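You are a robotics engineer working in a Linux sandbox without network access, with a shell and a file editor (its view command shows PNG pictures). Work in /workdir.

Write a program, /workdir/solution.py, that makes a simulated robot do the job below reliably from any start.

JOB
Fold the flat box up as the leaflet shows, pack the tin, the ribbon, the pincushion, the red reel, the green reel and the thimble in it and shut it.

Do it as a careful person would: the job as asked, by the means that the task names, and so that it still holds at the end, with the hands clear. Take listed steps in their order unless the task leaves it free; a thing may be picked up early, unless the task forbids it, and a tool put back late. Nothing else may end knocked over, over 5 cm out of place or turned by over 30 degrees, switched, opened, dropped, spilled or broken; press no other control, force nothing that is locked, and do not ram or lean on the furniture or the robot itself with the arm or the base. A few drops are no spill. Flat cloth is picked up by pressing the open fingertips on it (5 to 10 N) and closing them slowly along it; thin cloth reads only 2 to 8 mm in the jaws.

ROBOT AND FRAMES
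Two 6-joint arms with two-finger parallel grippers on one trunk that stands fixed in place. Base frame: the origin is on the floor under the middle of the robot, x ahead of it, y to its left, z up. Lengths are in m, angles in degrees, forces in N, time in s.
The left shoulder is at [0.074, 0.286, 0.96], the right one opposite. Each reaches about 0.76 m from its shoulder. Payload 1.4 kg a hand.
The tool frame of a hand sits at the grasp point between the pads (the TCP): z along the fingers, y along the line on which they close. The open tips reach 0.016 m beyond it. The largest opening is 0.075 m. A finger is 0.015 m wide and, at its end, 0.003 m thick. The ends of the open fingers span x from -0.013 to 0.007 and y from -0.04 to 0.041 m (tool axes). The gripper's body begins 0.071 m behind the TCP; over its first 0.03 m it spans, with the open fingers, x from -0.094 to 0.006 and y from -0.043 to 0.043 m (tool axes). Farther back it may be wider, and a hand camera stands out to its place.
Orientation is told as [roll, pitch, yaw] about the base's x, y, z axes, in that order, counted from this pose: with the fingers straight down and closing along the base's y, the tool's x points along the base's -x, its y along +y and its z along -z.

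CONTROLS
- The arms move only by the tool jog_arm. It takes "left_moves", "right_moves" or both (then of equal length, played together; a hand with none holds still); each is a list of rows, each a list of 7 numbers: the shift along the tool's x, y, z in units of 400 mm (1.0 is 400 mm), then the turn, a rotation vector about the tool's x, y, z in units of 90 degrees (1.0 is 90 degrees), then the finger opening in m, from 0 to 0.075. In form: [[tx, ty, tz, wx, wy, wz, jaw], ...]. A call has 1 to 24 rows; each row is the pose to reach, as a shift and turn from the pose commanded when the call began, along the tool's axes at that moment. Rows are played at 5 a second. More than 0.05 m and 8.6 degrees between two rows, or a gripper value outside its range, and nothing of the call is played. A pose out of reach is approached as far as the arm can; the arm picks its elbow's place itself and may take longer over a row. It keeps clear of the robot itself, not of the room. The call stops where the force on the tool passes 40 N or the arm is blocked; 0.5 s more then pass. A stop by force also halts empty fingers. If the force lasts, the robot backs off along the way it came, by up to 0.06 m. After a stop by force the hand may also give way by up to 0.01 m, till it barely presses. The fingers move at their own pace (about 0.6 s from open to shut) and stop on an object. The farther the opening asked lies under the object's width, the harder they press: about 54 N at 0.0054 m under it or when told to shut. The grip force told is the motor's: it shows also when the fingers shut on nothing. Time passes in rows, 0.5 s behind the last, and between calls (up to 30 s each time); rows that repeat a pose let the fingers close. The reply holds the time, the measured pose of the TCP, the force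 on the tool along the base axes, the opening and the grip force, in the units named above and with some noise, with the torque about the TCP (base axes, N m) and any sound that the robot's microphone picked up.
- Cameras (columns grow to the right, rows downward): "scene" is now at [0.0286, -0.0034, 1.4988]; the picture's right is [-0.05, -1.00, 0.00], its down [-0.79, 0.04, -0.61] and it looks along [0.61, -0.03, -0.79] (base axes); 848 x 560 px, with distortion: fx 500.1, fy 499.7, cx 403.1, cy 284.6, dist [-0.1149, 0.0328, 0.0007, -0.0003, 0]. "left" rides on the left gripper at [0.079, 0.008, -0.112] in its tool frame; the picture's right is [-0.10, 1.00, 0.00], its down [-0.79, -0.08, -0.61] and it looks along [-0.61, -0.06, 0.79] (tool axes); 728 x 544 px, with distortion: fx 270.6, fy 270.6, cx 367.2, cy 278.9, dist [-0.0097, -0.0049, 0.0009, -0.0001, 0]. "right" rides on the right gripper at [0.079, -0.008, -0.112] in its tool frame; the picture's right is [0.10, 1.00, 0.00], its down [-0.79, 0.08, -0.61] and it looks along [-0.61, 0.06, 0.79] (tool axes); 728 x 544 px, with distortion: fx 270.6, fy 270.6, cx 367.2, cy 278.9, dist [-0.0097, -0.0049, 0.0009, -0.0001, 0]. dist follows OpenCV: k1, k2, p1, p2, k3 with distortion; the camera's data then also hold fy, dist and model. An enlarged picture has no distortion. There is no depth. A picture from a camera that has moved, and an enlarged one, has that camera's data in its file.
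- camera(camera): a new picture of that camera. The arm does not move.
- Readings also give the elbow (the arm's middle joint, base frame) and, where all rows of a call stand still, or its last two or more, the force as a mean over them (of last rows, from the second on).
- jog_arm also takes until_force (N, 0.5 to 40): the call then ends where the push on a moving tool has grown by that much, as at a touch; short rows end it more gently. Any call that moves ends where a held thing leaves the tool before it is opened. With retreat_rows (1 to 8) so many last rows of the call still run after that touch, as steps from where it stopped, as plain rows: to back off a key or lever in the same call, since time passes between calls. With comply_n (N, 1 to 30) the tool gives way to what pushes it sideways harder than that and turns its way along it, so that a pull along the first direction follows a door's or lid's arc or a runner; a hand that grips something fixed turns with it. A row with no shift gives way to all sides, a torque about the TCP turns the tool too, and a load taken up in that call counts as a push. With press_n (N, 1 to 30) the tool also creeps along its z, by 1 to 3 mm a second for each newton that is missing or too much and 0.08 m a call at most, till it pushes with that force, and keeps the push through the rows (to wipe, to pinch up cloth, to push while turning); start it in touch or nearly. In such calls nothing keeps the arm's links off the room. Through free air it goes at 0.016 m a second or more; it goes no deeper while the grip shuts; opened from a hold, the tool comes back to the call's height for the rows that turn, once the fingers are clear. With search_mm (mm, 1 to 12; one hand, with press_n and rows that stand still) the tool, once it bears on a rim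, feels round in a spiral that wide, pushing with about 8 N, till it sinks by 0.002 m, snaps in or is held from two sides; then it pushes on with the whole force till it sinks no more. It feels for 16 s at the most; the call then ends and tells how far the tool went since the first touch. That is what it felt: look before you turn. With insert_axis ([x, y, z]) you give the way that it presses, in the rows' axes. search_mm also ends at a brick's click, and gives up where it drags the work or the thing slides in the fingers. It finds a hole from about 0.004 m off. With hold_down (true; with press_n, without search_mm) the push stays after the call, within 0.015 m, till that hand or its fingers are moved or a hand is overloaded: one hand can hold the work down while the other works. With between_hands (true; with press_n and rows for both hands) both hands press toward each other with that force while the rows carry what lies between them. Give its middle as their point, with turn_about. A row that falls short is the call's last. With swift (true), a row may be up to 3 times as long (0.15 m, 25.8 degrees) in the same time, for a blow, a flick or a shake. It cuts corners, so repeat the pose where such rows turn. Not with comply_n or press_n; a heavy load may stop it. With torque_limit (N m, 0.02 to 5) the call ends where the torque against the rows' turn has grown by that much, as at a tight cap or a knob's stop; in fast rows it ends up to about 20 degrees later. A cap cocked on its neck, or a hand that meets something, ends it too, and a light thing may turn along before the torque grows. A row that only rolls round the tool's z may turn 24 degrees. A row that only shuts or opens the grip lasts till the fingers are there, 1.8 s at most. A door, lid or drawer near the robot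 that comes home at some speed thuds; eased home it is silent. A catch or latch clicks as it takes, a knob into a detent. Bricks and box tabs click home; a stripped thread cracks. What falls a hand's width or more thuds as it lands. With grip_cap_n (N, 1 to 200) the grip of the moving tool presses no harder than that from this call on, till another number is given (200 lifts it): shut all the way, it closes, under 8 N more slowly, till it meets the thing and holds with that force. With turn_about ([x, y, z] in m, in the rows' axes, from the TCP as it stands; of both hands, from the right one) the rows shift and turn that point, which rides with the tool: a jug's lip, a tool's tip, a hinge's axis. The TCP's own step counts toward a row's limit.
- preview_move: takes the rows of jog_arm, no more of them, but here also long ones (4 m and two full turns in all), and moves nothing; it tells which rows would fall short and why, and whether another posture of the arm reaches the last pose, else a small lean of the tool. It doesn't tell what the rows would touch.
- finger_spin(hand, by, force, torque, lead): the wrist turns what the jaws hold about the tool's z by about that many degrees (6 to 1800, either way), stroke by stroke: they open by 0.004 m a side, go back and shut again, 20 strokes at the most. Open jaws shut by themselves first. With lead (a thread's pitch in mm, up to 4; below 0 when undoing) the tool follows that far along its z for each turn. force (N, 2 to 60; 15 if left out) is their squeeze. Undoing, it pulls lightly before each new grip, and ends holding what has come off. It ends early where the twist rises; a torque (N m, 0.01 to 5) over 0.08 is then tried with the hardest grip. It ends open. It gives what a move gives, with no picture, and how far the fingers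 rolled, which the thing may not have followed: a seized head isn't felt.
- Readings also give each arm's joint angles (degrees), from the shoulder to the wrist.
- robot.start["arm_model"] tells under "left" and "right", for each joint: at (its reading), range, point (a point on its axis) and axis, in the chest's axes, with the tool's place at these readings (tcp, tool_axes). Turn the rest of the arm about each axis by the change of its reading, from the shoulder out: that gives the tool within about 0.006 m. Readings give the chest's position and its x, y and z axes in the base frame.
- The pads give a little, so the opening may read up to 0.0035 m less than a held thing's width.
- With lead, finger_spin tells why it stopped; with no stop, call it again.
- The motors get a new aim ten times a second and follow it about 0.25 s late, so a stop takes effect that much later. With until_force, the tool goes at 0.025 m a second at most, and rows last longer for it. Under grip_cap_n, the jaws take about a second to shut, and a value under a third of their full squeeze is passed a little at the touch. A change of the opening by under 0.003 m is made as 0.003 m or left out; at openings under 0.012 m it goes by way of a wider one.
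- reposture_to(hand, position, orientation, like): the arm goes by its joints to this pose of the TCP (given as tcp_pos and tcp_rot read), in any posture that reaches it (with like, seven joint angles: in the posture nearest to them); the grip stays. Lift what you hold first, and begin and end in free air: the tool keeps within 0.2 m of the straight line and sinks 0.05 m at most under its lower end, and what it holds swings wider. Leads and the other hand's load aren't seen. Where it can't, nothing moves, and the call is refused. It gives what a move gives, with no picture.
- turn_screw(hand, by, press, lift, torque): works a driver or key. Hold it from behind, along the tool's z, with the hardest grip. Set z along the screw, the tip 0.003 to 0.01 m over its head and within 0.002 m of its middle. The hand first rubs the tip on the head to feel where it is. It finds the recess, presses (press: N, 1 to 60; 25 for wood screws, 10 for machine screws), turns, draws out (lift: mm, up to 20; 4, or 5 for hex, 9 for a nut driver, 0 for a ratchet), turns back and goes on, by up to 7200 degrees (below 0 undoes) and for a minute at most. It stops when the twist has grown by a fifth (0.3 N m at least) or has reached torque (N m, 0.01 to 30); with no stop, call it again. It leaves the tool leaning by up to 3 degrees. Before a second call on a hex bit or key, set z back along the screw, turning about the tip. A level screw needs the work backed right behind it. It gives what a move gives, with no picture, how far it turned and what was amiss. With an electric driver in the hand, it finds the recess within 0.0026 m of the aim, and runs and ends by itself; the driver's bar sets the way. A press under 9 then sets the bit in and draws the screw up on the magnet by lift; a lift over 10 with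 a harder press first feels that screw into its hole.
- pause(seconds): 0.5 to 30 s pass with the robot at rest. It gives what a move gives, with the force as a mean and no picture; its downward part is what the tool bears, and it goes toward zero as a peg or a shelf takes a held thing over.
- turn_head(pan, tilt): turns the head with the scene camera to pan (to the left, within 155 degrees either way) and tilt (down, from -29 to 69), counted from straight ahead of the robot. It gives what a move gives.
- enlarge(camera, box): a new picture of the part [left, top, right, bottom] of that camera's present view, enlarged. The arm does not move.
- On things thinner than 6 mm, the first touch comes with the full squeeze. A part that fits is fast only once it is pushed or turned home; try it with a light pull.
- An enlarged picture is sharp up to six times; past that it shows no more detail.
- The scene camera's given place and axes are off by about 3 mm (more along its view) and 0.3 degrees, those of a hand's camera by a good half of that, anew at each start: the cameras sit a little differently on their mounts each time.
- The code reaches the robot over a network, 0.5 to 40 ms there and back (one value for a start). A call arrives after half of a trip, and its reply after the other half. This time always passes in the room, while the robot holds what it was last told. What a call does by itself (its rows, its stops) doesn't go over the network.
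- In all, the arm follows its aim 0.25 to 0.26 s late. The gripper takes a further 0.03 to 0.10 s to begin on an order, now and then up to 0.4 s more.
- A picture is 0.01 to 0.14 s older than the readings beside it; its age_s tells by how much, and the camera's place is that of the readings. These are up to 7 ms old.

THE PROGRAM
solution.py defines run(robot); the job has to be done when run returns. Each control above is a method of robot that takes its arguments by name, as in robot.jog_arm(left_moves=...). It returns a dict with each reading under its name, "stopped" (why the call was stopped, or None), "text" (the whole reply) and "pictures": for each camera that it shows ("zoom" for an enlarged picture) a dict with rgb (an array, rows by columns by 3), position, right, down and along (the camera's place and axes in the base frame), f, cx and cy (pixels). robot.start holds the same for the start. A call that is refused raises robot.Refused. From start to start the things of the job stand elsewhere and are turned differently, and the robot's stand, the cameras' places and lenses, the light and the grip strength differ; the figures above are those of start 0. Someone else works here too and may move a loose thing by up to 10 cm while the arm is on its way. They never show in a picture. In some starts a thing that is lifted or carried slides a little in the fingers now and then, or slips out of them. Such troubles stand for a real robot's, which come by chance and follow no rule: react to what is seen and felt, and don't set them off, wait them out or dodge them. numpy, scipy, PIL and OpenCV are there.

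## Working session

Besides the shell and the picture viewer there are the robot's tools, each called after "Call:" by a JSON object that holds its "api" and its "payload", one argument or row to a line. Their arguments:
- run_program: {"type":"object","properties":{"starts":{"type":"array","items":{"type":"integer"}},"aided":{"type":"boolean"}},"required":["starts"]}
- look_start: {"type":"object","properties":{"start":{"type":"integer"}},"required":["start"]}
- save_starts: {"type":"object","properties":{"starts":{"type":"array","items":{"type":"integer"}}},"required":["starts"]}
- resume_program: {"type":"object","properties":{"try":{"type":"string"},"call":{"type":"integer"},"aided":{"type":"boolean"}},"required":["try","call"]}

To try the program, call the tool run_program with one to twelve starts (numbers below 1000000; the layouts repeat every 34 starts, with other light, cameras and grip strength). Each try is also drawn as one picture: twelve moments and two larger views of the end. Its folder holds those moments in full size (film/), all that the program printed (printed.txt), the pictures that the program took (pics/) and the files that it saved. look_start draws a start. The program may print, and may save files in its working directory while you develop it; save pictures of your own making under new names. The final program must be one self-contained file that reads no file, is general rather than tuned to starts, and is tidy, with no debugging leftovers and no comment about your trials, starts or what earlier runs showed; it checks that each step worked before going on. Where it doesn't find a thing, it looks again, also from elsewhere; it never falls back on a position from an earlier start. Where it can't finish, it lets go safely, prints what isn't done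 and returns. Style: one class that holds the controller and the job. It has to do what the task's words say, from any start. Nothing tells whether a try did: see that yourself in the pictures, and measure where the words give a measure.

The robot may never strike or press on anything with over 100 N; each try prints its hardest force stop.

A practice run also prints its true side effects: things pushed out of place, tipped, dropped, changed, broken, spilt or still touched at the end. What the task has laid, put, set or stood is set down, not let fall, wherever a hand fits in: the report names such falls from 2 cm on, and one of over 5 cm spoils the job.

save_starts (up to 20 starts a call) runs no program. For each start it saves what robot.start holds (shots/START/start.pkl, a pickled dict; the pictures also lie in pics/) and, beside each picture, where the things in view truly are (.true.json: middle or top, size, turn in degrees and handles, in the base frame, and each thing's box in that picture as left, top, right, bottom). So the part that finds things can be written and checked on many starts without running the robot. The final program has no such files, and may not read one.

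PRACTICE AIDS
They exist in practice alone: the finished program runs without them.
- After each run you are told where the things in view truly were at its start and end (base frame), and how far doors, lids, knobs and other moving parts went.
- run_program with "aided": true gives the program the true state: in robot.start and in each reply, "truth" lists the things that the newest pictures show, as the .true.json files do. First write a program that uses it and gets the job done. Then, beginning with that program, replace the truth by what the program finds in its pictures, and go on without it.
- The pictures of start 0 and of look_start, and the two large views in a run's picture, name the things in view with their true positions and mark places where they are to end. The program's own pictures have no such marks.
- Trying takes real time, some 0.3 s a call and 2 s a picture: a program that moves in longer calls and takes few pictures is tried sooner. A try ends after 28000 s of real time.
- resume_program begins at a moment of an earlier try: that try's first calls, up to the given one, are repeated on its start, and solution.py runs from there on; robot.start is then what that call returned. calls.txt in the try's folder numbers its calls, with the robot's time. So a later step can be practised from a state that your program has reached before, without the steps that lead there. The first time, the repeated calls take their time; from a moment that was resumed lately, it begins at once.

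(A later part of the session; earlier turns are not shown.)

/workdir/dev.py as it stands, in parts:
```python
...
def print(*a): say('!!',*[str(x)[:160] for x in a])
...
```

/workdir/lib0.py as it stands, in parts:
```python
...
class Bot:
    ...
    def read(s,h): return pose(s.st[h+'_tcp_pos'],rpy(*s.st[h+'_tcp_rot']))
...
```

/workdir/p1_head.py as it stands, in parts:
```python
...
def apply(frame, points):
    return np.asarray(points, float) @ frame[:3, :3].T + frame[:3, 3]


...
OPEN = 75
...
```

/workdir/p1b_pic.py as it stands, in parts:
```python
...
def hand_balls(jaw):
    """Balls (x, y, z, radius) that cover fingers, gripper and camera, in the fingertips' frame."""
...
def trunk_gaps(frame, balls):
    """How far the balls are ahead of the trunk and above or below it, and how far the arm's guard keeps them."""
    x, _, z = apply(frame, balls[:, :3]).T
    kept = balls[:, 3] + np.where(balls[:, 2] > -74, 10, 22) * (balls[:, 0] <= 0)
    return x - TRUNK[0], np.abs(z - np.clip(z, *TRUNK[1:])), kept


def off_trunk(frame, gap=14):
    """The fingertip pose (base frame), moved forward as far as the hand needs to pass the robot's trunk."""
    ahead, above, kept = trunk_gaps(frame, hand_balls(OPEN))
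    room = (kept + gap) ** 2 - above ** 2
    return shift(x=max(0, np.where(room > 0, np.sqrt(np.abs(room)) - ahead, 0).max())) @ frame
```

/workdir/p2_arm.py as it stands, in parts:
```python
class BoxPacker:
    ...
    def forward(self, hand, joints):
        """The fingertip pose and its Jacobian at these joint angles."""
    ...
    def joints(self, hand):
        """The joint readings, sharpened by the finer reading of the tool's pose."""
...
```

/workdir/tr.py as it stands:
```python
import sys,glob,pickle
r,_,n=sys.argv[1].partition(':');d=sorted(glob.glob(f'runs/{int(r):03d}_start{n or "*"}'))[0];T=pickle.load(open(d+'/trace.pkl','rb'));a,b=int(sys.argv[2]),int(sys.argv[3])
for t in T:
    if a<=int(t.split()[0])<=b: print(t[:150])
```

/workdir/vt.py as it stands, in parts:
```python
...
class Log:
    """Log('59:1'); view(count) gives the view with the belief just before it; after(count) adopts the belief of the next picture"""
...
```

Call:
{"api": "run_program", "payload": {
  "starts": [149,152,145,136,151,141,146,148],
  "aided": true
}}

```text
start 149: the program ran to its end; ended at 1685 s after 1705 calls; force stops 0; side effects: none; picture: runs/076_start149/film.png
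truly, at the start (base frame, m): flat box middle [0.478, 0.24, 0.741], turned 47.0 degrees; tin middle [0.438, -0.002, 0.75], turned 122.0 degrees; flat box inside top [0.477, 0.241, 0.743], turned 47.0 degrees; ribbon middle [0.671, -0.132, 0.75], turned -5.0 degrees; pincushion middle [0.395, -0.097, 0.754], turned 174.0 degrees; red reel middle [0.512, -0.094, 0.755], turned 5.0 degrees; green reel middle [0.667, -0.017, 0.755], turned 107.0 degrees; thimble middle [0.682, -0.07, 0.751], turned -122.0 degrees; flat box left back ear middle [0.333, 0.221, 0.741], turned to 0.0 degrees (shut 90.0, open 0.0); flat box left side middle [0.4, 0.158, 0.741], turned to -0.0 degrees (shut 90.0, open 0.0); flat box left lid wing middle [0.274, 0.293, 0.741], turned to 0.0 degrees (shut 90.0, open 0.0); flat box left front ear middle [0.468, 0.095, 0.741], turned to -0.0 degrees (shut 90.0, open 0.0); flat box back wall middle [0.41, 0.304, 0.741], turned to -0.0 degrees (shut 90.0, open 0.0); flat box lid middle [0.346, 0.365, 0.741], turned to -0.0 degrees (shut 90.0, open 0.0); flat box front wall middle [0.546, 0.176, 0.741], turned to -0.0 degrees (shut 90.0, open 0.0); flat box wall top middle [0.568, 0.156, 0.741], turned to -0.0 degrees (shut 90.0, open 0.0)
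truly, at the end (base frame, m): flat box middle [0.391, 0.097, 0.741], turned -1.0 degrees; flat box inside top [0.391, 0.098, 0.743], turned -1.0 degrees; flat box back wall middle [0.392, 0.164, 0.768], turned to 87.9 degrees (shut 90.0, open 0.0); flat box left lid wing middle [0.31, 0.103, 0.771], turned to 94.6 degrees (shut 90.0, open 0.0); flat box lid middle [0.391, 0.104, 0.791], turned to 95.2 degrees (shut 90.0, open 0.0); flat box left side middle [0.304, 0.099, 0.768], turned to 89.8 degrees (shut 90.0, open 0.0)
truly, parts that move: flat box left back ear turns from 90 (shut) to 0 (open) degrees: 0 at the start, -27.9 to 158.2 on the way, 89.8 at the end; flat box left side turns from 90 (shut) to 0 (open) degrees: -0 at the start, -0 to 146.9 on the way, 89.8 at the end; flat box left lid wing turns from 90 (shut) to 0 (open) degrees: 0 at the start, 0 to 160.8 on the way, 94.6 at the end; flat box left front ear turns from 90 (shut) to 0 (open) degrees: -0 at the start, -27.9 to 155.8 on the way, 89.6 at the end; flat box back wall turns from 90 (shut) to 0 (open) degrees: -0 at the start, -0.9 to 90.5 on the way, 87.9 at the end; flat box lid turns from 90 (shut) to 0 (open) degrees: -0 at the start, -1.1 to 95.2 on the way, 95.2 at the end; flat box front wall turns from 90 (shut) to 0 (open) degrees: -0 at the start, -3.7 to 90.5 on the way, 89.5 at the end; flat box wall top turns from 90 (shut) to 0 (open) degrees: -0 at the start, -0.1 to 97 on the way, 84.3 at the end
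end done box2 box3 rib1 gr1 thi1 | 0 troubles, 1705 calls 1793 s

start 152: the program ran to its end; ended at 1574 s after 1581 calls; force stops 0; side effects: none; picture: runs/076_start152/film.png
truly, at the start (base frame, m): flat box middle [0.52, 0.267, 0.741], turned 23.0 degrees; tin middle [0.32, 0.039, 0.75], turned -87.0 degrees; flat box inside top [0.519, 0.269, 0.743], turned 23.0 degrees; ribbon middle [0.524, 0.001, 0.75], turned -76.0 degrees; pincushion middle [0.665, 0.013, 0.754], turned 123.0 degrees; red reel middle [0.627, -0.067, 0.755], turned 120.0 degrees; green reel middle [0.39, -0.037, 0.755], turned 41.0 degrees; thimble middle [0.466, 0.028, 0.751], turned 118.0 degrees; flat box left back ear middle [0.38, 0.309, 0.741], turned to 0.0 degrees (shut 90.0, open 0.0); flat box left side middle [0.416, 0.224, 0.741], turned to -0.0 degrees (shut 90.0, open 0.0); flat box left lid wing middle [0.355, 0.398, 0.741], turned to 0.0 degrees (shut 90.0, open 0.0); flat box left front ear middle [0.452, 0.138, 0.741], turned to -0.0 degrees (shut 90.0, open 0.0); flat box back wall middle [0.484, 0.353, 0.741], turned to -0.0 degrees (shut 90.0, open 0.0); flat box lid middle [0.45, 0.435, 0.741], turned to -0.0 degrees (shut 90.0, open 0.0); flat box front wall middle [0.556, 0.181, 0.741], turned to -0.0 degrees (shut 90.0, open 0.0); flat box wall top middle [0.568, 0.154, 0.741], turned to -0.0 degrees (shut 90.0, open 0.0)
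truly, at the end (base frame, m): flat box middle [0.397, 0.102, 0.741], turned 1.0 degrees; flat box inside top [0.397, 0.103, 0.743], turned 1.0 degrees; flat box back wall middle [0.396, 0.169, 0.768], turned to 87.8 degrees (shut 90.0, open 0.0); flat box left lid wing middle [0.317, 0.106, 0.771], turned to 94.7 degrees (shut 90.0, open 0.0); flat box lid middle [0.397, 0.109, 0.791], turned to 95.2 degrees (shut 90.0, open 0.0); flat box left side middle [0.311, 0.1, 0.768], turned to 89.8 degrees (shut 90.0, open 0.0)
truly, parts that move: flat box left back ear turns from 90 (shut) to 0 (open) degrees: 0 at the start, -30.2 to 157.5 on the way, 89.6 at the end; flat box left side turns from 90 (shut) to 0 (open) degrees: -0 at the start, -0 to 147.4 on the way, 89.8 at the end; flat box left lid wing turns from 90 (shut) to 0 (open) degrees: 0 at the start, 0 to 161.4 on the way, 94.7 at the end; flat box left front ear turns from 90 (shut) to 0 (open) degrees: -0 at the start, -29.9 to 155.2 on the way, 89.6 at the end; flat box back wall turns from 90 (shut) to 0 (open) degrees: -0 at the start, -0.8 to 90.5 on the way, 87.8 at the end; flat box lid turns from 90 (shut) to 0 (open) degrees: -0 at the start, -1 to 95.3 on the way, 95.2 at the end; flat box front wall turns from 90 (shut) to 0 (open) degrees: -0 at the start, -7.2 to 90.5 on the way, 89.5 at the end; flat box wall top turns from 90 (shut) to 0 (open) degrees: -0 at the start, -0.1 to 97.7 on the way, 84.9 at the end
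end done mr1 mr2 mr3 pin1 | 0 troubles, 1581 calls 1672 s

start 145: the program ran to its end; ended at 1431 s after 1421 calls; force stops 0; side effects: none; picture: runs/076_start145/film.png
truly, at the start (base frame, m): flat box middle [0.342, 0.133, 0.741], turned 21.0 degrees; tin middle [0.543, -0.23, 0.75], turned -86.0 degrees; flat box inside top [0.341, 0.135, 0.743], turned 21.0 degrees; ribbon middle [0.507, -0.068, 0.75], turned 173.0 degrees; pincushion middle [0.353, -0.158, 0.754], turned 123.0 degrees; red reel middle [0.425, -0.153, 0.755], turned 173.0 degrees; green reel middle [0.459, -0.259, 0.755], turned 66.0 degrees; thimble middle [0.282, -0.1, 0.751], turned -170.0 degrees; flat box left side middle [0.236, 0.093, 0.741], turned to -0.0 degrees (shut 90.0, open 0.0); flat box left front ear middle [0.27, 0.006, 0.741], turned to -0.0 degrees (shut 90.0, open 0.0); flat box left back ear middle [0.203, 0.179, 0.741], turned to 0.0 degrees (shut 90.0, open 0.0); flat box front wall middle [0.375, 0.046, 0.741], turned to -0.0 degrees (shut 90.0, open 0.0); flat box back wall middle [0.309, 0.22, 0.741], turned to -0.0 degrees (shut 90.0, open 0.0); flat box wall top middle [0.386, 0.018, 0.741], turned to -0.0 degrees (shut 90.0, open 0.0); flat box inner wall middle [0.397, -0.009, 0.741], turned to -0.0 degrees (shut 90.0, open 0.0); flat box left lid wing middle [0.181, 0.269, 0.741], turned to 0.0 degrees (shut 90.0, open 0.0)
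truly, at the end (base frame, m): flat box middle [0.39, 0.101, 0.741], turned -1.0 degrees; flat box inside top [0.39, 0.103, 0.743], turned -1.0 degrees; flat box back wall middle [0.39, 0.168, 0.768], turned to 87.9 degrees (shut 90.0, open 0.0); flat box left lid wing middle [0.309, 0.107, 0.771], turned to 94.8 degrees (shut 90.0, open 0.0); flat box lid middle [0.39, 0.108, 0.791], turned to 95.2 degrees (shut 90.0, open 0.0); flat box left side middle [0.303, 0.102, 0.768], turned to 89.8 degrees (shut 90.0, open 0.0)
truly, parts that move: flat box left side turns from 90 (shut) to 0 (open) degrees: -0 at the start, -0 to 146.9 on the way, 89.8 at the end; flat box left front ear turns from 90 (shut) to 0 (open) degrees: -0 at the start, -27.9 to 155.8 on the way, 89.6 at the end; flat box left back ear turns from 90 (shut) to 0 (open) degrees: 0 at the start, -27.9 to 158.4 on the way, 89.9 at the end; flat box front wall turns from 90 (shut) to 0 (open) degrees: -0 at the start, -5.2 to 90.5 on the way, 89.5 at the end; flat box back wall turns from 90 (shut) to 0 (open) degrees: -0 at the start, -0.8 to 90.6 on the way, 87.9 at the end; flat box wall top turns from 90 (shut) to 0 (open) degrees: -0 at the start, -0.1 to 98.3 on the way, 80.3 at the end; flat box inner wall turns from 90 (shut) to 0 (open) degrees: -0 at the start, -0 to 107.4 on the way, 98.8 at the end; flat box left lid wing turns from 90 (shut) to 0 (open) degrees: 0 at the start, 0 to 161.2 on the way, 94.8 at the end
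end done | 1 troubles, 1421 calls 1607 s

start 136: the program ran to its end; ended at 1505 s after 1506 calls; force stops 0; side effects: none; picture: runs/076_start136/film.png
truly, at the start (base frame, m): flat box middle [0.498, 0.106, 0.741], turned 1.0 degrees; tin middle [0.68, -0.237, 0.75], turned -122.0 degrees; flat box inside top [0.498, 0.108, 0.743], turned 1.0 degrees; ribbon middle [0.442, -0.177, 0.75], turned -116.0 degrees; pincushion middle [0.463, -0.255, 0.754], turned -79.0 degrees; red reel middle [0.591, -0.191, 0.755], turned -8.0 degrees; green reel middle [0.787, -0.256, 0.755], turned 93.0 degrees; thimble middle [0.59, -0.258, 0.751], turned 76.0 degrees; flat box left front ear middle [0.386, 0.012, 0.741], turned to -0.0 degrees (shut 90.0, open 0.0); flat box left side middle [0.385, 0.105, 0.741], turned to -0.0 degrees (shut 90.0, open 0.0); flat box left back ear middle [0.384, 0.197, 0.741], turned to 0.0 degrees (shut 90.0, open 0.0); flat box front wall middle [0.499, 0.013, 0.741], turned to -0.0 degrees (shut 90.0, open 0.0); flat box wall top middle [0.5, -0.017, 0.741], turned to -0.0 degrees (shut 90.0, open 0.0); flat box inner wall middle [0.5, -0.046, 0.741], turned to -0.0 degrees (shut 90.0, open 0.0); flat box back wall middle [0.497, 0.2, 0.741], turned to -0.0 degrees (shut 90.0, open 0.0); flat box left lid wing middle [0.394, 0.289, 0.741], turned to 0.0 degrees (shut 90.0, open 0.0)
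truly, at the end (base frame, m): flat box middle [0.431, 0.049, 0.741], turned -1.0 degrees; flat box wall top middle [0.43, -0.015, 0.795], turned to 87.5 degrees (shut 90.0, open 0.0); flat box front wall middle [0.43, -0.018, 0.768], turned to 89.5 degrees (shut 90.0, open 0.0); flat box inner wall middle [0.43, -0.011, 0.769], turned to 91.7 degrees (shut 90.0, open 0.0); flat box lid flap middle [0.43, -0.006, 0.766], turned to 84.5 degrees (shut 90.0, open 0.0); flat box back wall middle [0.432, 0.117, 0.768], turned to 87.8 degrees (shut 90.0, open 0.0)
truly, parts that move: flat box left front ear turns from 90 (shut) to 0 (open) degrees: -0 at the start, -27.9 to 155.6 on the way, 89.6 at the end; flat box left side turns from 90 (shut) to 0 (open) degrees: -0 at the start, -0 to 146.5 on the way, 89.8 at the end; flat box left back ear turns from 90 (shut) to 0 (open) degrees: 0 at the start, -27.9 to 158.6 on the way, 89.6 at the end; flat box front wall turns from 90 (shut) to 0 (open) degrees: -0 at the start, -2.7 to 90.5 on the way, 89.5 at the end; flat box wall top turns from 90 (shut) to 0 (open) degrees: -0 at the start, -0.1 to 98.1 on the way, 87.5 at the end; flat box inner wall turns from 90 (shut) to 0 (open) degrees: -0 at the start, -0 to 109.2 on the way, 91.7 at the end; flat box back wall turns from 90 (shut) to 0 (open) degrees: -0 at the start, -0.8 to 90.5 on the way, 87.8 at the end; flat box left lid wing turns from 90 (shut) to 0 (open) degrees: 0 at the start, 0 to 160.3 on the way, 94.5 at the end
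end done fs2 ?top gr1 ?top ?fla | 0 troubles, 1506 calls 1636 s

start 151: the program ran to its end; ended at 1385 s after 1362 calls; force stops 0; side effects: none; picture: runs/076_start151/film.png
truly, at the start (base frame, m): flat box middle [0.41, 0.162, 0.741], turned 17.0 degrees; tin middle [0.518, -0.154, 0.75], turned -128.0 degrees; flat box inside top [0.409, 0.163, 0.743], turned 17.0 degrees; ribbon middle [0.695, -0.011, 0.75], turned 114.0 degrees; pincushion middle [0.496, -0.076, 0.754], turned 88.0 degrees; red reel middle [0.392, -0.116, 0.755], turned -73.0 degrees; green reel middle [0.59, 0.017, 0.755], turned -95.0 degrees; thimble middle [0.413, -0.196, 0.751], turned 78.0 degrees; flat box left side middle [0.301, 0.129, 0.741], turned to -0.0 degrees (shut 90.0, open 0.0); flat box left front ear middle [0.328, 0.04, 0.741], turned to -0.0 degrees (shut 90.0, open 0.0); flat box left back ear middle [0.275, 0.218, 0.741], turned to 0.0 degrees (shut 90.0, open 0.0); flat box front wall middle [0.437, 0.072, 0.741], turned to -0.0 degrees (shut 90.0, open 0.0); flat box back wall middle [0.383, 0.251, 0.741], turned to -0.0 degrees (shut 90.0, open 0.0); flat box wall top middle [0.445, 0.044, 0.741], turned to -0.0 degrees (shut 90.0, open 0.0); flat box inner wall middle [0.454, 0.015, 0.741], turned to -0.0 degrees (shut 90.0, open 0.0); flat box left lid wing middle [0.259, 0.309, 0.741], turned to 0.0 degrees (shut 90.0, open 0.0)
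truly, at the end (base frame, m): flat box middle [0.391, 0.104, 0.741], turned -1.0 degrees; flat box inside top [0.391, 0.106, 0.743], turned -1.0 degrees; flat box back wall middle [0.392, 0.172, 0.768], turned to 87.9 degrees (shut 90.0, open 0.0); flat box left lid wing middle [0.311, 0.111, 0.772], turned to 96.6 degrees (shut 90.0, open 0.0); flat box lid middle [0.391, 0.111, 0.791], turned to 95.2 degrees (shut 90.0, open 0.0); flat box left side middle [0.305, 0.106, 0.768], turned to 89.8 degrees (shut 90.0, open 0.0)
truly, parts that move: flat box left side turns from 90 (shut) to 0 (open) degrees: -0 at the start, -0 to 147.1 on the way, 89.8 at the end; flat box left front ear turns from 90 (shut) to 0 (open) degrees: -0 at the start, -28.3 to 155.8 on the way, 89.6 at the end; flat box left back ear turns from 90 (shut) to 0 (open) degrees: 0 at the start, -28.3 to 158.5 on the way, 89.9 at the end; flat box front wall turns from 90 (shut) to 0 (open) degrees: -0 at the start, -3.2 to 90.6 on the way, 89.5 at the end; flat box back wall turns from 90 (shut) to 0 (open) degrees: -0 at the start, -1 to 90.5 on the way, 87.9 at the end; flat box wall top turns from 90 (shut) to 0 (open) degrees: -0 at the start, -0.1 to 97.9 on the way, 84.1 at the end; flat box inner wall turns from 90 (shut) to 0 (open) degrees: -0 at the start, -0 to 109.5 on the way, 95.1 at the end; flat box left lid wing turns from 90 (shut) to 0 (open) degrees: 0 at the start, 0 to 164.5 on the way, 96.6 at the end
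end done tin1 rib1 | 1 troubles, 1362 calls 1511 s

start 141: the program ran to its end; ended at 1433 s after 1427 calls; force stops 0; side effects: none; picture: runs/076_start141/film.png
truly, at the start (base frame, m): flat box middle [0.407, 0.174, 0.741], turned -27.0 degrees; tin middle [0.518, -0.027, 0.75], turned 178.0 degrees; flat box inside top [0.408, 0.176, 0.743], turned -27.0 degrees; ribbon middle [0.457, -0.161, 0.75], turned -120.0 degrees; pincushion middle [0.581, -0.177, 0.754], turned -148.0 degrees; red reel middle [0.406, -0.065, 0.755], turned -112.0 degrees; green reel middle [0.248, -0.098, 0.755], turned 84.0 degrees; thimble middle [0.252, -0.012, 0.751], turned 19.0 degrees; flat box left front ear middle [0.264, 0.144, 0.741], turned to -0.0 degrees (shut 90.0, open 0.0); flat box left side middle [0.307, 0.226, 0.741], turned to -0.0 degrees (shut 90.0, open 0.0); flat box front wall middle [0.364, 0.091, 0.741], turned to -0.0 degrees (shut 90.0, open 0.0); flat box wall top middle [0.35, 0.065, 0.741], turned to -0.0 degrees (shut 90.0, open 0.0); flat box inner wall middle [0.337, 0.039, 0.741], turned to -0.0 degrees (shut 90.0, open 0.0); flat box left back ear middle [0.349, 0.308, 0.741], turned to 0.0 degrees (shut 90.0, open 0.0); flat box back wall middle [0.45, 0.257, 0.741], turned to -0.0 degrees (shut 90.0, open 0.0); flat box right front ear middle [0.465, 0.04, 0.741], turned to -0.0 degrees (shut 90.0, open 0.0)
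truly, at the end (base frame, m): flat box middle [0.392, 0.107, 0.741], turned -1.0 degrees; flat box inside top [0.392, 0.109, 0.743], turned -1.0 degrees; flat box back wall middle [0.393, 0.175, 0.768], turned to 87.8 degrees (shut 90.0, open 0.0); flat box left lid wing middle [0.312, 0.114, 0.772], turned to 95.6 degrees (shut 90.0, open 0.0); flat box lid middle [0.392, 0.114, 0.791], turned to 95.1 degrees (shut 90.0, open 0.0); flat box left side middle [0.305, 0.109, 0.768], turned to 89.8 degrees (shut 90.0, open 0.0)
truly, parts that move: flat box left front ear turns from 90 (shut) to 0 (open) degrees: -0 at the start, -28.7 to 156 on the way, 89.6 at the end; flat box left side turns from 90 (shut) to 0 (open) degrees: -0 at the start, -0 to 147.1 on the way, 89.8 at the end; flat box front wall turns from 90 (shut) to 0 (open) degrees: -0 at the start, -2.6 to 90.5 on the way, 89.5 at the end; flat box wall top turns from 90 (shut) to 0 (open) degrees: -0 at the start, -0.1 to 97.9 on the way, 87.9 at the end; flat box inner wall turns from 90 (shut) to 0 (open) degrees: -0 at the start, -0 to 107 on the way, 91.3 at the end; flat box left back ear turns from 90 (shut) to 0 (open) degrees: 0 at the start, -28.6 to 158.7 on the way, 89.7 at the end; flat box back wall turns from 90 (shut) to 0 (open) degrees: -0 at the start, -0.9 to 90.5 on the way, 87.8 at the end; flat box right front ear turns from 90 (shut) to 0 (open) degrees: -0 at the start, -20.1 to 155.3 on the way, 89.6 at the end
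end done | 0 troubles, 1427 calls 1581 s

start 146: the program ran to its end; ended at 1445 s after 1445 calls; force stops 0; side effects: none; picture: runs/076_start146/film.png
truly, at the start (base frame, m): flat box middle [0.382, 0.175, 0.741], turned -12.0 degrees; tin middle [0.615, -0.177, 0.75], turned -142.0 degrees; flat box inside top [0.383, 0.177, 0.743], turned -12.0 degrees; ribbon middle [0.653, -0.07, 0.75], turned 104.0 degrees; pincushion middle [0.384, -0.096, 0.754], turned 104.0 degrees; red reel middle [0.484, -0.083, 0.755], turned 150.0 degrees; green reel middle [0.388, -0.181, 0.755], turned -129.0 degrees; thimble middle [0.283, -0.132, 0.751], turned 108.0 degrees; flat box left front ear middle [0.252, 0.109, 0.741], turned to -0.0 degrees (shut 90.0, open 0.0); flat box front wall middle [0.362, 0.084, 0.741], turned to -0.0 degrees (shut 90.0, open 0.0); flat box left side middle [0.272, 0.199, 0.741], turned to -0.0 degrees (shut 90.0, open 0.0); flat box wall top middle [0.356, 0.055, 0.741], turned to -0.0 degrees (shut 90.0, open 0.0); flat box inner wall middle [0.35, 0.026, 0.741], turned to -0.0 degrees (shut 90.0, open 0.0); flat box left back ear middle [0.292, 0.29, 0.741], turned to 0.0 degrees (shut 90.0, open 0.0); flat box back wall middle [0.402, 0.266, 0.741], turned to -0.0 degrees (shut 90.0, open 0.0); flat box right front ear middle [0.473, 0.061, 0.741], turned to -0.0 degrees (shut 90.0, open 0.0)
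truly, at the end (base frame, m): flat box middle [0.388, 0.101, 0.741], turned -1.0 degrees; flat box inside top [0.388, 0.102, 0.743], turned -1.0 degrees; flat box back wall middle [0.389, 0.168, 0.768], turned to 87.8 degrees (shut 90.0, open 0.0); flat box left lid wing middle [0.308, 0.106, 0.772], turned to 96.4 degrees (shut 90.0, open 0.0); flat box lid middle [0.388, 0.108, 0.791], turned to 95.2 degrees (shut 90.0, open 0.0); flat box left side middle [0.301, 0.101, 0.768], turned to 89.8 degrees (shut 90.0, open 0.0)
truly, parts that move: flat box left front ear turns from 90 (shut) to 0 (open) degrees: -0 at the start, -30.8 to 155.8 on the way, 89.6 at the end; flat box front wall turns from 90 (shut) to 0 (open) degrees: -0 at the start, -4.8 to 90.5 on the way, 89.5 at the end; flat box left side turns from 90 (shut) to 0 (open) degrees: -0 at the start, -0 to 147.6 on the way, 89.8 at the end; flat box wall top turns from 90 (shut) to 0 (open) degrees: -0 at the start, -0.1 to 97.3 on the way, 84.9 at the end; flat box inner wall turns from 90 (shut) to 0 (open) degrees: -0 at the start, -0 to 107.5 on the way, 94.3 at the end; flat box left back ear turns from 90 (shut) to 0 (open) degrees: 0 at the start, -30.8 to 157.9 on the way, 89.7 at the end; flat box back wall turns from 90 (shut) to 0 (open) degrees: -0 at the start, -1 to 90.5 on the way, 87.8 at the end; flat box right front ear turns from 90 (shut) to 0 (open) degrees: -0 at the start, -17.6 to 153.4 on the way, 89.6 at the end
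end done fs2 rib1 | 0 troubles, 1445 calls 1582 s

start 148: the program ran to its end; ended at 1475 s after 1460 calls; force stops 0; side effects: none; picture: runs/076_start148/film.png
truly, at the start (base frame, m): flat box middle [0.418, 0.2, 0.741], turned 18.0 degrees; tin middle [0.547, -0.009, 0.75], turned 39.0 degrees; flat box inside top [0.417, 0.202, 0.743], turned 18.0 degrees; ribbon middle [0.373, -0.129, 0.75], turned 44.0 degrees; pincushion middle [0.4, -0.041, 0.754], turned 79.0 degrees; red reel middle [0.666, -0.07, 0.755], turned 89.0 degrees; green reel middle [0.491, -0.17, 0.755], turned -48.0 degrees; thimble middle [0.268, -0.048, 0.751], turned -135.0 degrees; flat box left side middle [0.31, 0.165, 0.741], turned to -0.0 degrees (shut 90.0, open 0.0); flat box left front ear middle [0.339, 0.077, 0.741], turned to -0.0 degrees (shut 90.0, open 0.0); flat box left back ear middle [0.281, 0.253, 0.741], turned to 0.0 degrees (shut 90.0, open 0.0); flat box front wall middle [0.447, 0.112, 0.741], turned to -0.0 degrees (shut 90.0, open 0.0); flat box wall top middle [0.456, 0.083, 0.741], turned to -0.0 degrees (shut 90.0, open 0.0); flat box inner wall middle [0.465, 0.055, 0.741], turned to -0.0 degrees (shut 90.0, open 0.0); flat box back wall middle [0.389, 0.289, 0.741], turned to -0.0 degrees (shut 90.0, open 0.0); flat box left lid wing middle [0.263, 0.343, 0.741], turned to 0.0 degrees (shut 90.0, open 0.0)
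truly, at the end (base frame, m): flat box middle [0.392, 0.102, 0.741], turned 0.0 degrees; flat box inside top [0.392, 0.104, 0.743], turned 0.0 degrees; flat box back wall middle [0.392, 0.169, 0.768], turned to 87.8 degrees (shut 90.0, open 0.0); flat box left lid wing middle [0.312, 0.107, 0.772], turned to 96.7 degrees (shut 90.0, open 0.0); flat box lid middle [0.392, 0.109, 0.791], turned to 95.2 degrees (shut 90.0, open 0.0); flat box left side middle [0.305, 0.102, 0.768], turned to 89.8 degrees (shut 90.0, open 0.0)
truly, parts that move: flat box left side turns from 90 (shut) to 0 (open) degrees: -0 at the start, -0 to 147.5 on the way, 89.8 at the end; flat box left front ear turns from 90 (shut) to 0 (open) degrees: -0 at the start, -30.6 to 156.2 on the way, 89.6 at the end; flat box left back ear turns from 90 (shut) to 0 (open) degrees: 0 at the start, -30.6 to 158.4 on the way, 89.7 at the end; flat box front wall turns from 90 (shut) to 0 (open) degrees: -0 at the start, -4.3 to 90.5 on the way, 89.5 at the end; flat box wall top turns from 90 (shut) to 0 (open) degrees: -0 at the start, -0.1 to 97.2 on the way, 86 at the end; flat box inner wall turns from 90 (shut) to 0 (open) degrees: -0 at the start, -0 to 107.7 on the way, 93.2 at the end; flat box back wall turns from 90 (shut) to 0 (open) degrees: -0 at the start, -0.7 to 90.5 on the way, 87.8 at the end; flat box left lid wing turns from 90 (shut) to 0 (open) degrees: 0 at the start, 0 to 164.3 on the way, 96.7 at the end
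end done mr1 rr1 | 0 troubles, 1460 calls 1613 s
```

View /workdir/runs/076_start145/film.png

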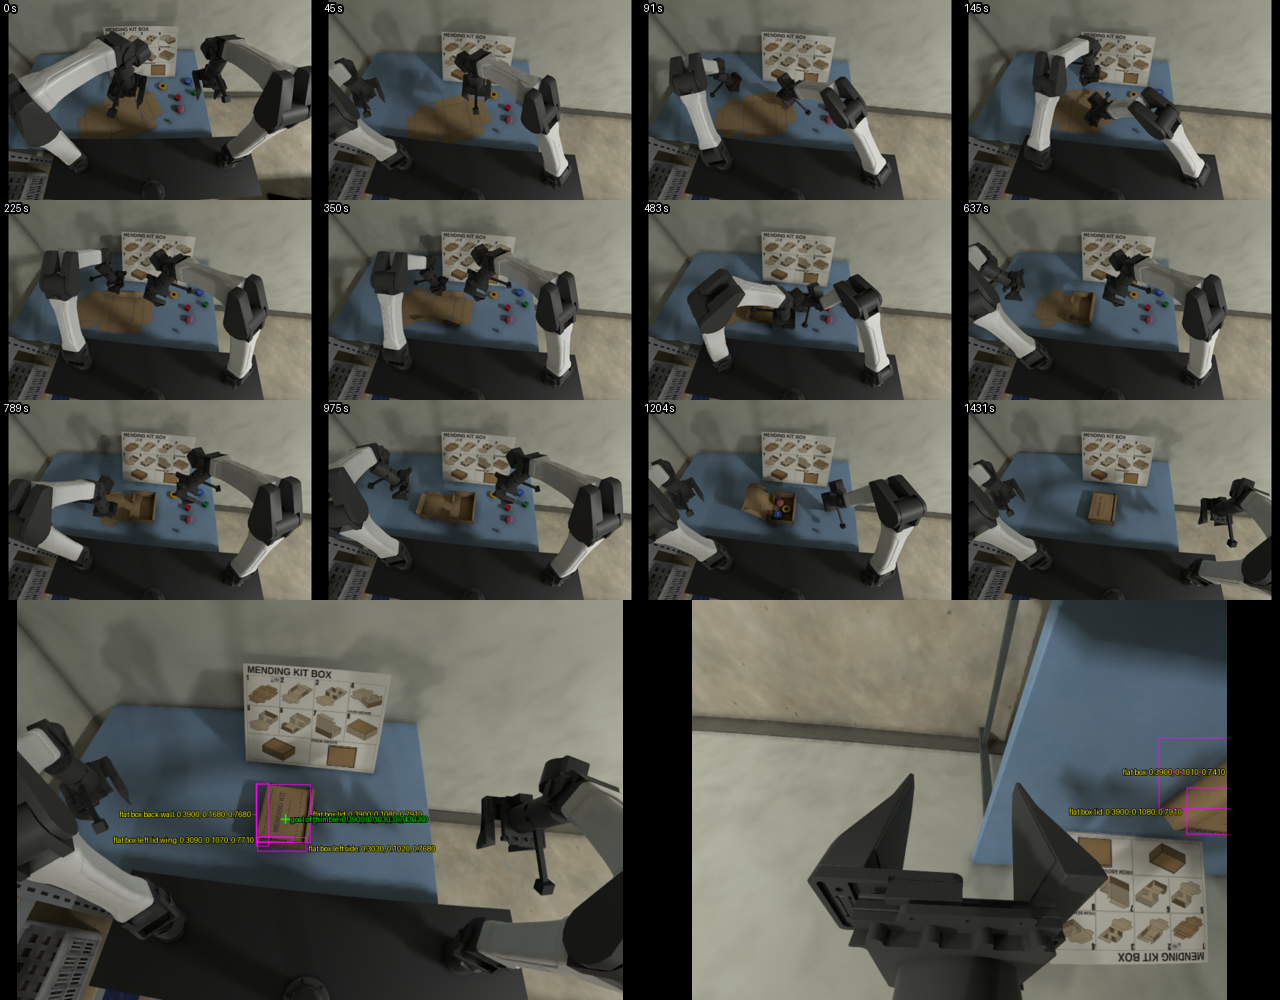

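```bash
cd /workdir && mkdir -p bak/r76 && cp p*.py bak/r76/ && grep -H -B4 -A3 '^!!' runs/076_*/dev.txt | cut -d/ -f2- | cut -c1-200; ls runs/076_start145; tail -3 runs/076_start145/printed.txt
```

```text
076_start145/dev.txt-   649 drawn r(-52,-69,3.0) e(-7,-7,-12) w9.5 f(3,3,22) top=80 inn=101 box(6,-0,2 y1 t0)
076_start145/dev.txt-   restate r(-52,-69,3.0) e(-0,-0,0) w9.5 f(3,3,22)
076_start145/dev.txt-   stopped reposture_to was refused: it found no way there; nothing moved 651
076_start145/dev.txt-   restate r(-51,-97,7.2) e(-0,-0,-0) w74.4 f(-1,-4,25)
076_start145/dev.txt:!! folding the front wall: the arm was stopped: right hand would fall short: row 1, 2, 3, 4 (row 1: the arm would meet the robot's body; short by 0.022 m and 1.0 d
076_start145/dev.txt-  664 S (383,226,2.3) off(-3,1,2 y-0.3) fro=89/90 top=75/80 inn=105/99 c [0, 0, 0]
076_start145/dev.txt-# fw 664 t637
076_start145/dev.txt- > folding the far wing 0 664
--
076_start151/dev.txt-  983 things tin[ 2 -2] rib[ 3 -1] pin[2 0] red[ 2 -1] gre[2 0] thi[ 1 -2]
076_start151/dev.txt- > packing the tin 0 983
076_start151/dev.txt-   way tin [ 520. -156.] (30, 0) 0 jaw 75 room 13 head 27
076_start151/dev.txt-   seen [61.7 59.5]
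076_start151/dev.txt:!! packing the tin: the tin has been moved
076_start151/dev.txt-  993 S (399,111,0.5) off(-2,-1,1 y-0.5) c [0]
076_start151/dev.txt-  996 things tin[ 3 -1] rib[ 3 -1] pin[2 0] red[ 2 -1] gre[2 0] thi[ 1 -2]
076_start151/dev.txt- > packing the tin 1 996
calls.txt
ckpt.pkl
dev.txt
film
film.png
log.pkl
pics
printed.txt
solution.py
trace.pkl
end done | 1 troubles, 1421 calls 1607 s
```

```bash
cd /workdir && sed -n '/^# front/,/^# fw/p' runs/076_start145/dev.txt | cut -c1-220; python3 tr.py 76:145 644 656 | cut -c1-150; grep -h -E 'squeezed|drawn|pressed l' runs/076_*/dev.txt | cut -c1-130
```

```text
# front 591 t574
 > folding the front wall 0 591
  596 g l [-0.4 -0.6 -0. ] off(-2,1,2 y-0.1)
   617 up r(-42,-83,85.6) e(3,9,8) w44.9 f(-4,-5,0) fro=90 top=6 inn=5 box(1,3,3 y5 t2)
   622 over r(-46,-57,41.8) e(-1,-6,-6) w63.7 f(-2,-2,5) fro=90 top=76 inn=14 box(-1,-0,2 y3 t0)
   639 down r(-38,-54,25.2) e(7,8,6) w49.0 f(4,7,-2) fro=89 top=97 inn=36 box(13,-9,13 y1 t4)
   644 squeezed r(-43,-67,20.1) e(2,-5,1) w8.4 f(-1,-3,1) box(7,1,8 y1 t1)
   heard click, click 648
   649 drawn r(-52,-69,3.0) e(-7,-7,-12) w9.5 f(3,3,22) top=80 inn=101 box(6,-0,2 y1 t0)
   restate r(-52,-69,3.0) e(-0,-0,0) w9.5 f(3,3,22)
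   stopped reposture_to was refused: it found no way there; nothing moved 651
   restate r(-51,-97,7.2) e(-0,-0,-0) w74.4 f(-1,-4,25)
!! folding the front wall: the arm was stopped: right hand would fall short: row 1, 2, 3, 4 (row 1: the arm would meet the robot's body; short by 0.022 m and 1.0 d
  664 S (383,226,2.3) off(-3,1,2 y-0.3) fro=89/90 top=75/80 inn=105/99 c [0, 0, 0]
# fw 664 t637
646 j r(-43,-67,20.0) e(2,-5,1) w9.1 f(-2,-4,2) q[ 65 61 60 42 113 61]
648 j r(-52,-69,3.0) e(-7,-7,-12) w9.5 f(3,3,22) q[ 65 63 60 42 111 61]
653 j r(-51,-97,7.2) e(1,-28,4) w74.4 f(-1,-4,25) q[ 64 62 60 48 113 61]
   641 squeezed r(-45,-66,18.7) e(-0,-4,-0) w8.4 f(1,4,0) inn=109 top=71 fs=89 box(2,0,6 y-0 t1)
   646 drawn r(-55,-71,4.6) e(-10,-9,-10) w9.1 f(-2,-1,23) inn=101 top=80 fs=89 box(-3,-2,1 y1 t0)
   665 pressed l(-3,-60,55.4) e(-3,0,-2) w0.0 f(0,0,22) inn=88 top=91 box(-2,-1,2 y0 t0)
   629 squeezed r(-45,-62,20.1) e(0,-0,1) w8.5 f(2,4,-1) box(8,4,4 y-0 t1)
   634 drawn r(-50,-67,9.1) e(-5,-5,-6) w9.2 f(1,1,24) top=80 inn=101 box(7,2,2 y1 t0)
   653 pressed l(-5,-58,55.9) e(-5,2,-1) w0.0 f(1,0,23) top=90 inn=89 box(-2,2,1 y0 t0)
   644 squeezed r(-43,-67,20.1) e(2,-5,1) w8.4 f(-1,-3,1) box(7,1,8 y1 t1)
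   649 drawn r(-52,-69,3.0) e(-7,-7,-12) w9.5 f(3,3,22) top=80 inn=101 box(6,-0,2 y1 t0)
   604 squeezed r(-46,-64,16.8) e(-1,-2,-2) w8.4 f(2,6,-1) box(13,-0,16 y-0 t9)
   609 drawn r(-53,-68,7.9) e(-8,-6,-7) w9.2 f(1,-1,22) box(12,-1,14 y-0 t8)
   634 pressed l(-0,-62,58.2) e(-0,-2,1) w0.0 f(-0,-0,18) top=85 inn=94 box(-0,0,2 y0 t0)
   645 squeezed r(-47,-63,17.5) e(-2,-1,-1) w8.4 f(2,6,0) box(7,2,15 y0 t8)
   650 drawn r(-52,-66,9.5) e(-7,-4,-5) w9.1 f(-1,-4,24) box(7,1,11 y0 t7)
   675 pressed l(-0,-61,57.1) e(-0,-1,0) w0.0 f(0,2,21) top=88 inn=92 box(-2,-0,2 y-0 t0)
   752 squeezed r(-46,-66,16.1) e(-1,-4,-3) w8.4 f(1,4,-0) box(7,-2,10 y0 t5)
   757 drawn r(-57,-68,3.8) e(-12,-6,-11) w9.1 f(3,4,24) box(5,-3,3 y1 t1)
   778 pressed l(-4,-60,55.3) e(-4,0,-2) w0.0 f(1,-0,21) top=87 inn=92 box(-2,-0,1 y0 t0)
   550 squeezed r(-40,-54,22.1) e(0,2,1) w8.6 f(2,3,-1) top=71 inn=110 box(12,9,12 y0 t4)
   555 drawn r(-51,-60,6.0) e(-11,-4,-11) w9.3 f(3,5,22) box(9,6,4 y1 t1)
   582 pressed l(-1,-63,58.2) e(-1,-3,1) w0.0 f(1,1,17) top=84 inn=95 box(-2,-1,2 y1 t0)
   732 squeezed r(-47,-64,13.0) e(-2,-2,-6) w8.5 f(2,4,-0) box(2,1,2 y0 t0)
   737 drawn r(-53,-69,4.0) e(-8,-7,-11) w9.2 f(0,4,24) top=79 box(2,0,1 y0 t0)
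   764 pressed l(-2,-61,57.0) e(-2,-1,0) w0.0 f(-2,3,22) top=86 inn=93 box(-1,0,2 y0 t0)
```

```bash
cd /workdir && for d in runs/076_*; do echo $d; grep -E 'in:' $d/dev.txt | sed 's/.*in://' | tr '\n' ' '; echo; grep -cE 'restate|stopped' $d/dev.txt; done; grep -h -E 'stopped|SHORT' runs/076_*/dev.txt | cut -c1-150 | sort | uniq -c | sort -rn | head
```

```text
runs/076_start136
tin[-41  29  12] rib[ -3 -19  12] pin[39 25 16] red[-52 -22  17] red[-52 -22  17] gre[ 48 -23  17] thi[-2 29 13] 
1
runs/076_start141
tin[-42  27  12] rib[  0 -17  12] pin[37 26 16] red[-51 -21  17] gre[ 48 -28  17] thi[-1 26 13] 
1
runs/076_start145
tin[-42  28  12] rib[ -3 -18  12] pin[38 27 16] red[-49 -18  17] gre[ 48 -21  17] thi[-2 28 13] 
5
runs/076_start146
tin[-42  26  12] tin[-42  26  12] rib[ -3 -22  12] pin[38 22 16] red[-52 -24  17] gre[ 48 -23  17] thi[ 5 29 13] 
3
runs/076_start148
tin[-42  28  12] rib[ -2 -16  12] pin[40 28 16] pin[40 28 16] red[-50 -20  17] gre[ 46 -24  17] thi[ 2 25 13] 
1
runs/076_start149
tin[-42  27  12] tin[-42  27  12] rib[  0 -17  12] pin[35 31 16] red[-50 -21  17] red[-50 -21  17] gre[ 47 -23  17] gre[ 47 -23  17] thi[-1 25 13] 
1
runs/076_start151
 the tin has been moved tin[-40  27  12] tin[-40  27  12] rib[  0 -19  12] pin[38 25 16] red[-51 -21  17] gre[ 48 -14  17] thi[ 0 27 13] 
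3
runs/076_start152
tin[-36  30  12] rib[  2 -22  12] rib[  2 -22  12] pin[35 24 16] red[-47 -17  17] gre[ 49 -30  17] thi[-5 28 13] 
1
      1 !! folding the front wall: the arm was stopped: right hand would fall short: row 1, 2, 3, 4 (row 1: the arm would meet the robot's body; short by 0.02
      1    stopped stopped in row 4 (right hand): the held thing left the tool; the commanded pose is now the measured one 593
      1    stopped stopped in row 3 (right hand): the held thing left the tool; the commanded pose is now the measured one 546
      1    stopped reposture_to was refused: it found no way there; nothing moved 651
```

```bash
cd /workdir && sed -n '648,656p' runs/076_start145/calls.txt | cut -c1-260; cat > tmp/g1.py <<'EOF'
exec(open('vt.py').read())
G=Log('76:145');K=G.K
for c in (644,649):
    st=G.L[c]['state'];K.state.update(st);q=K.joints('right');F=K.forward('right',q)[0];b=hand_balls(OPEN)
    a,ab,k=trunk_gaps(F,b);g=np.hypot(np.maximum(a,0),ab)-k;i=g.argmin();print(c,np.degrees(q).round(),F[:3,3].round(),F[:3,2].round(2),g.min().round(1),b[i],apply(F,b[i,:3]).round(), 'shift',(off_trunk(F,3)-F)[0,3])
    print(np.sort(g)[:5].round(), st['right_elbow'])
EOF
python3 tmp/g1.py; sed -n 1,30p vt.py | cut -c1-220
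```

```text
648 623.7 s jog_arm
649 623.7 s camera
650 623.8 s preview_move
651 623.8 s preview_move
652 624.9 s jog_arm
653 625.0 s preview_move
654 625.9 s reposture_to
655 625.9 s preview_move
656 627.2 s jog_arm
644 [ 65.  61.  60.  42. 113.  61.] [325. 181. 767.] [ 0.5  0.1 -0.9] 1.5 [  93.    0. -134.   18.] [179. 171. 841.] shift 1.54104076349131
[ 1. 41. 76. 87. 88.] [0.1648, -0.0729, 1.089]
649 [ 65.  63.  60.  42. 111.  61.] [316. 179. 750.] [ 0.4  0.1 -0.9] -3.5 [  93.    0. -134.   18.] [175. 168. 831.] shift 6.481668073933804
[-3. 36. 69. 82. 83.] [0.168, -0.0691, 1.0809]
# offline vision test helpers
import pickle,glob,json,time,sys
exec(''.join(open(f).read() for f in('p1_head.py','p1b_pic.py','p2_arm.py','p3_see.py','p4_job.py','p5_pack.py')))
from montage import montage
np.set_printoptions(precision=1,suppress=True,linewidth=200,legacy='1.25')
class R0:
    def __init__(s,n): s.start=pickle.load(open(f'shots/{n}/start.pkl','rb'))
def packer(n): return BoxPacker(R0(n))
def log(r): return pickle.load(open(glob.glob(f'runs/{r:03d}_*')[0]+'/log.pkl','rb'))
def lview(K,l):
    K.state.update(l['state']);return K.view(l['cam'],l['pic'])
def draw(K,v,txt='',wire=True):
    im=np.clip(255*(v.rgb[...,::-1]/255.)**.75*1.1,0,255).astype(np.uint8).copy();E=inverse(K.eye(v)[0])
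    if wire:
        for n,F in K.panels().items():
            o=np.c_[PANELS[n][3],np.full(len(PANELS[n][3]),1.5)];P=apply(E@F,o)
            if P[:,2].min()>20: cv2.polylines(im,[np.round(pixels(v,P)*16).astype(np.int32)],True,(255,255,255),1,cv2.LINE_AA,4)
    if hasattr(v,'debug'):
        at,keep,miss=v.debug;m=np.full(len(at),99.);m[keep]=miss
        for u,e in zip(at,m):
            if np.abs(u).max()<3000: cv2.circle(im,tuple(np.round(u*16).astype(int).tolist()),24,(0,255,0) if abs(e)<1.5 else (0,0,255) if e<99 else (255,0,255),-1,cv2.LINE_AA,4)
    cv2.putText(im,txt,(5,28),0,.9,(0,255,255),2);return im
NAMES={'right side':'far side','left side':'near side','back wall':'back','front wall':'front','wall top':'top','inner wall':'inner','lid':'lid','lid flap':'flap','right lid wing':'far wing','left lid wing':'near wing'}
NAMES.update({f'{a} {e} ear':f'{b} {e} ear' for a,b in(('right','far'),('left','near')) for e in('back','front')})
def truth(T):
    T={t['name']:t for t in T or []};b=T.get('flat box')
    return (np.r_[np.multiply(b['centre'][:2],1000),b['yaw']] if b else None),{NAMES[n[9:]]:t['now'] for n,t in T.items() if 'now' in t}
def log2(r,n): return pickle.load(open(f'runs/{r:03d}_start{n}/log.pkl','rb'))

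def rd(r):
```

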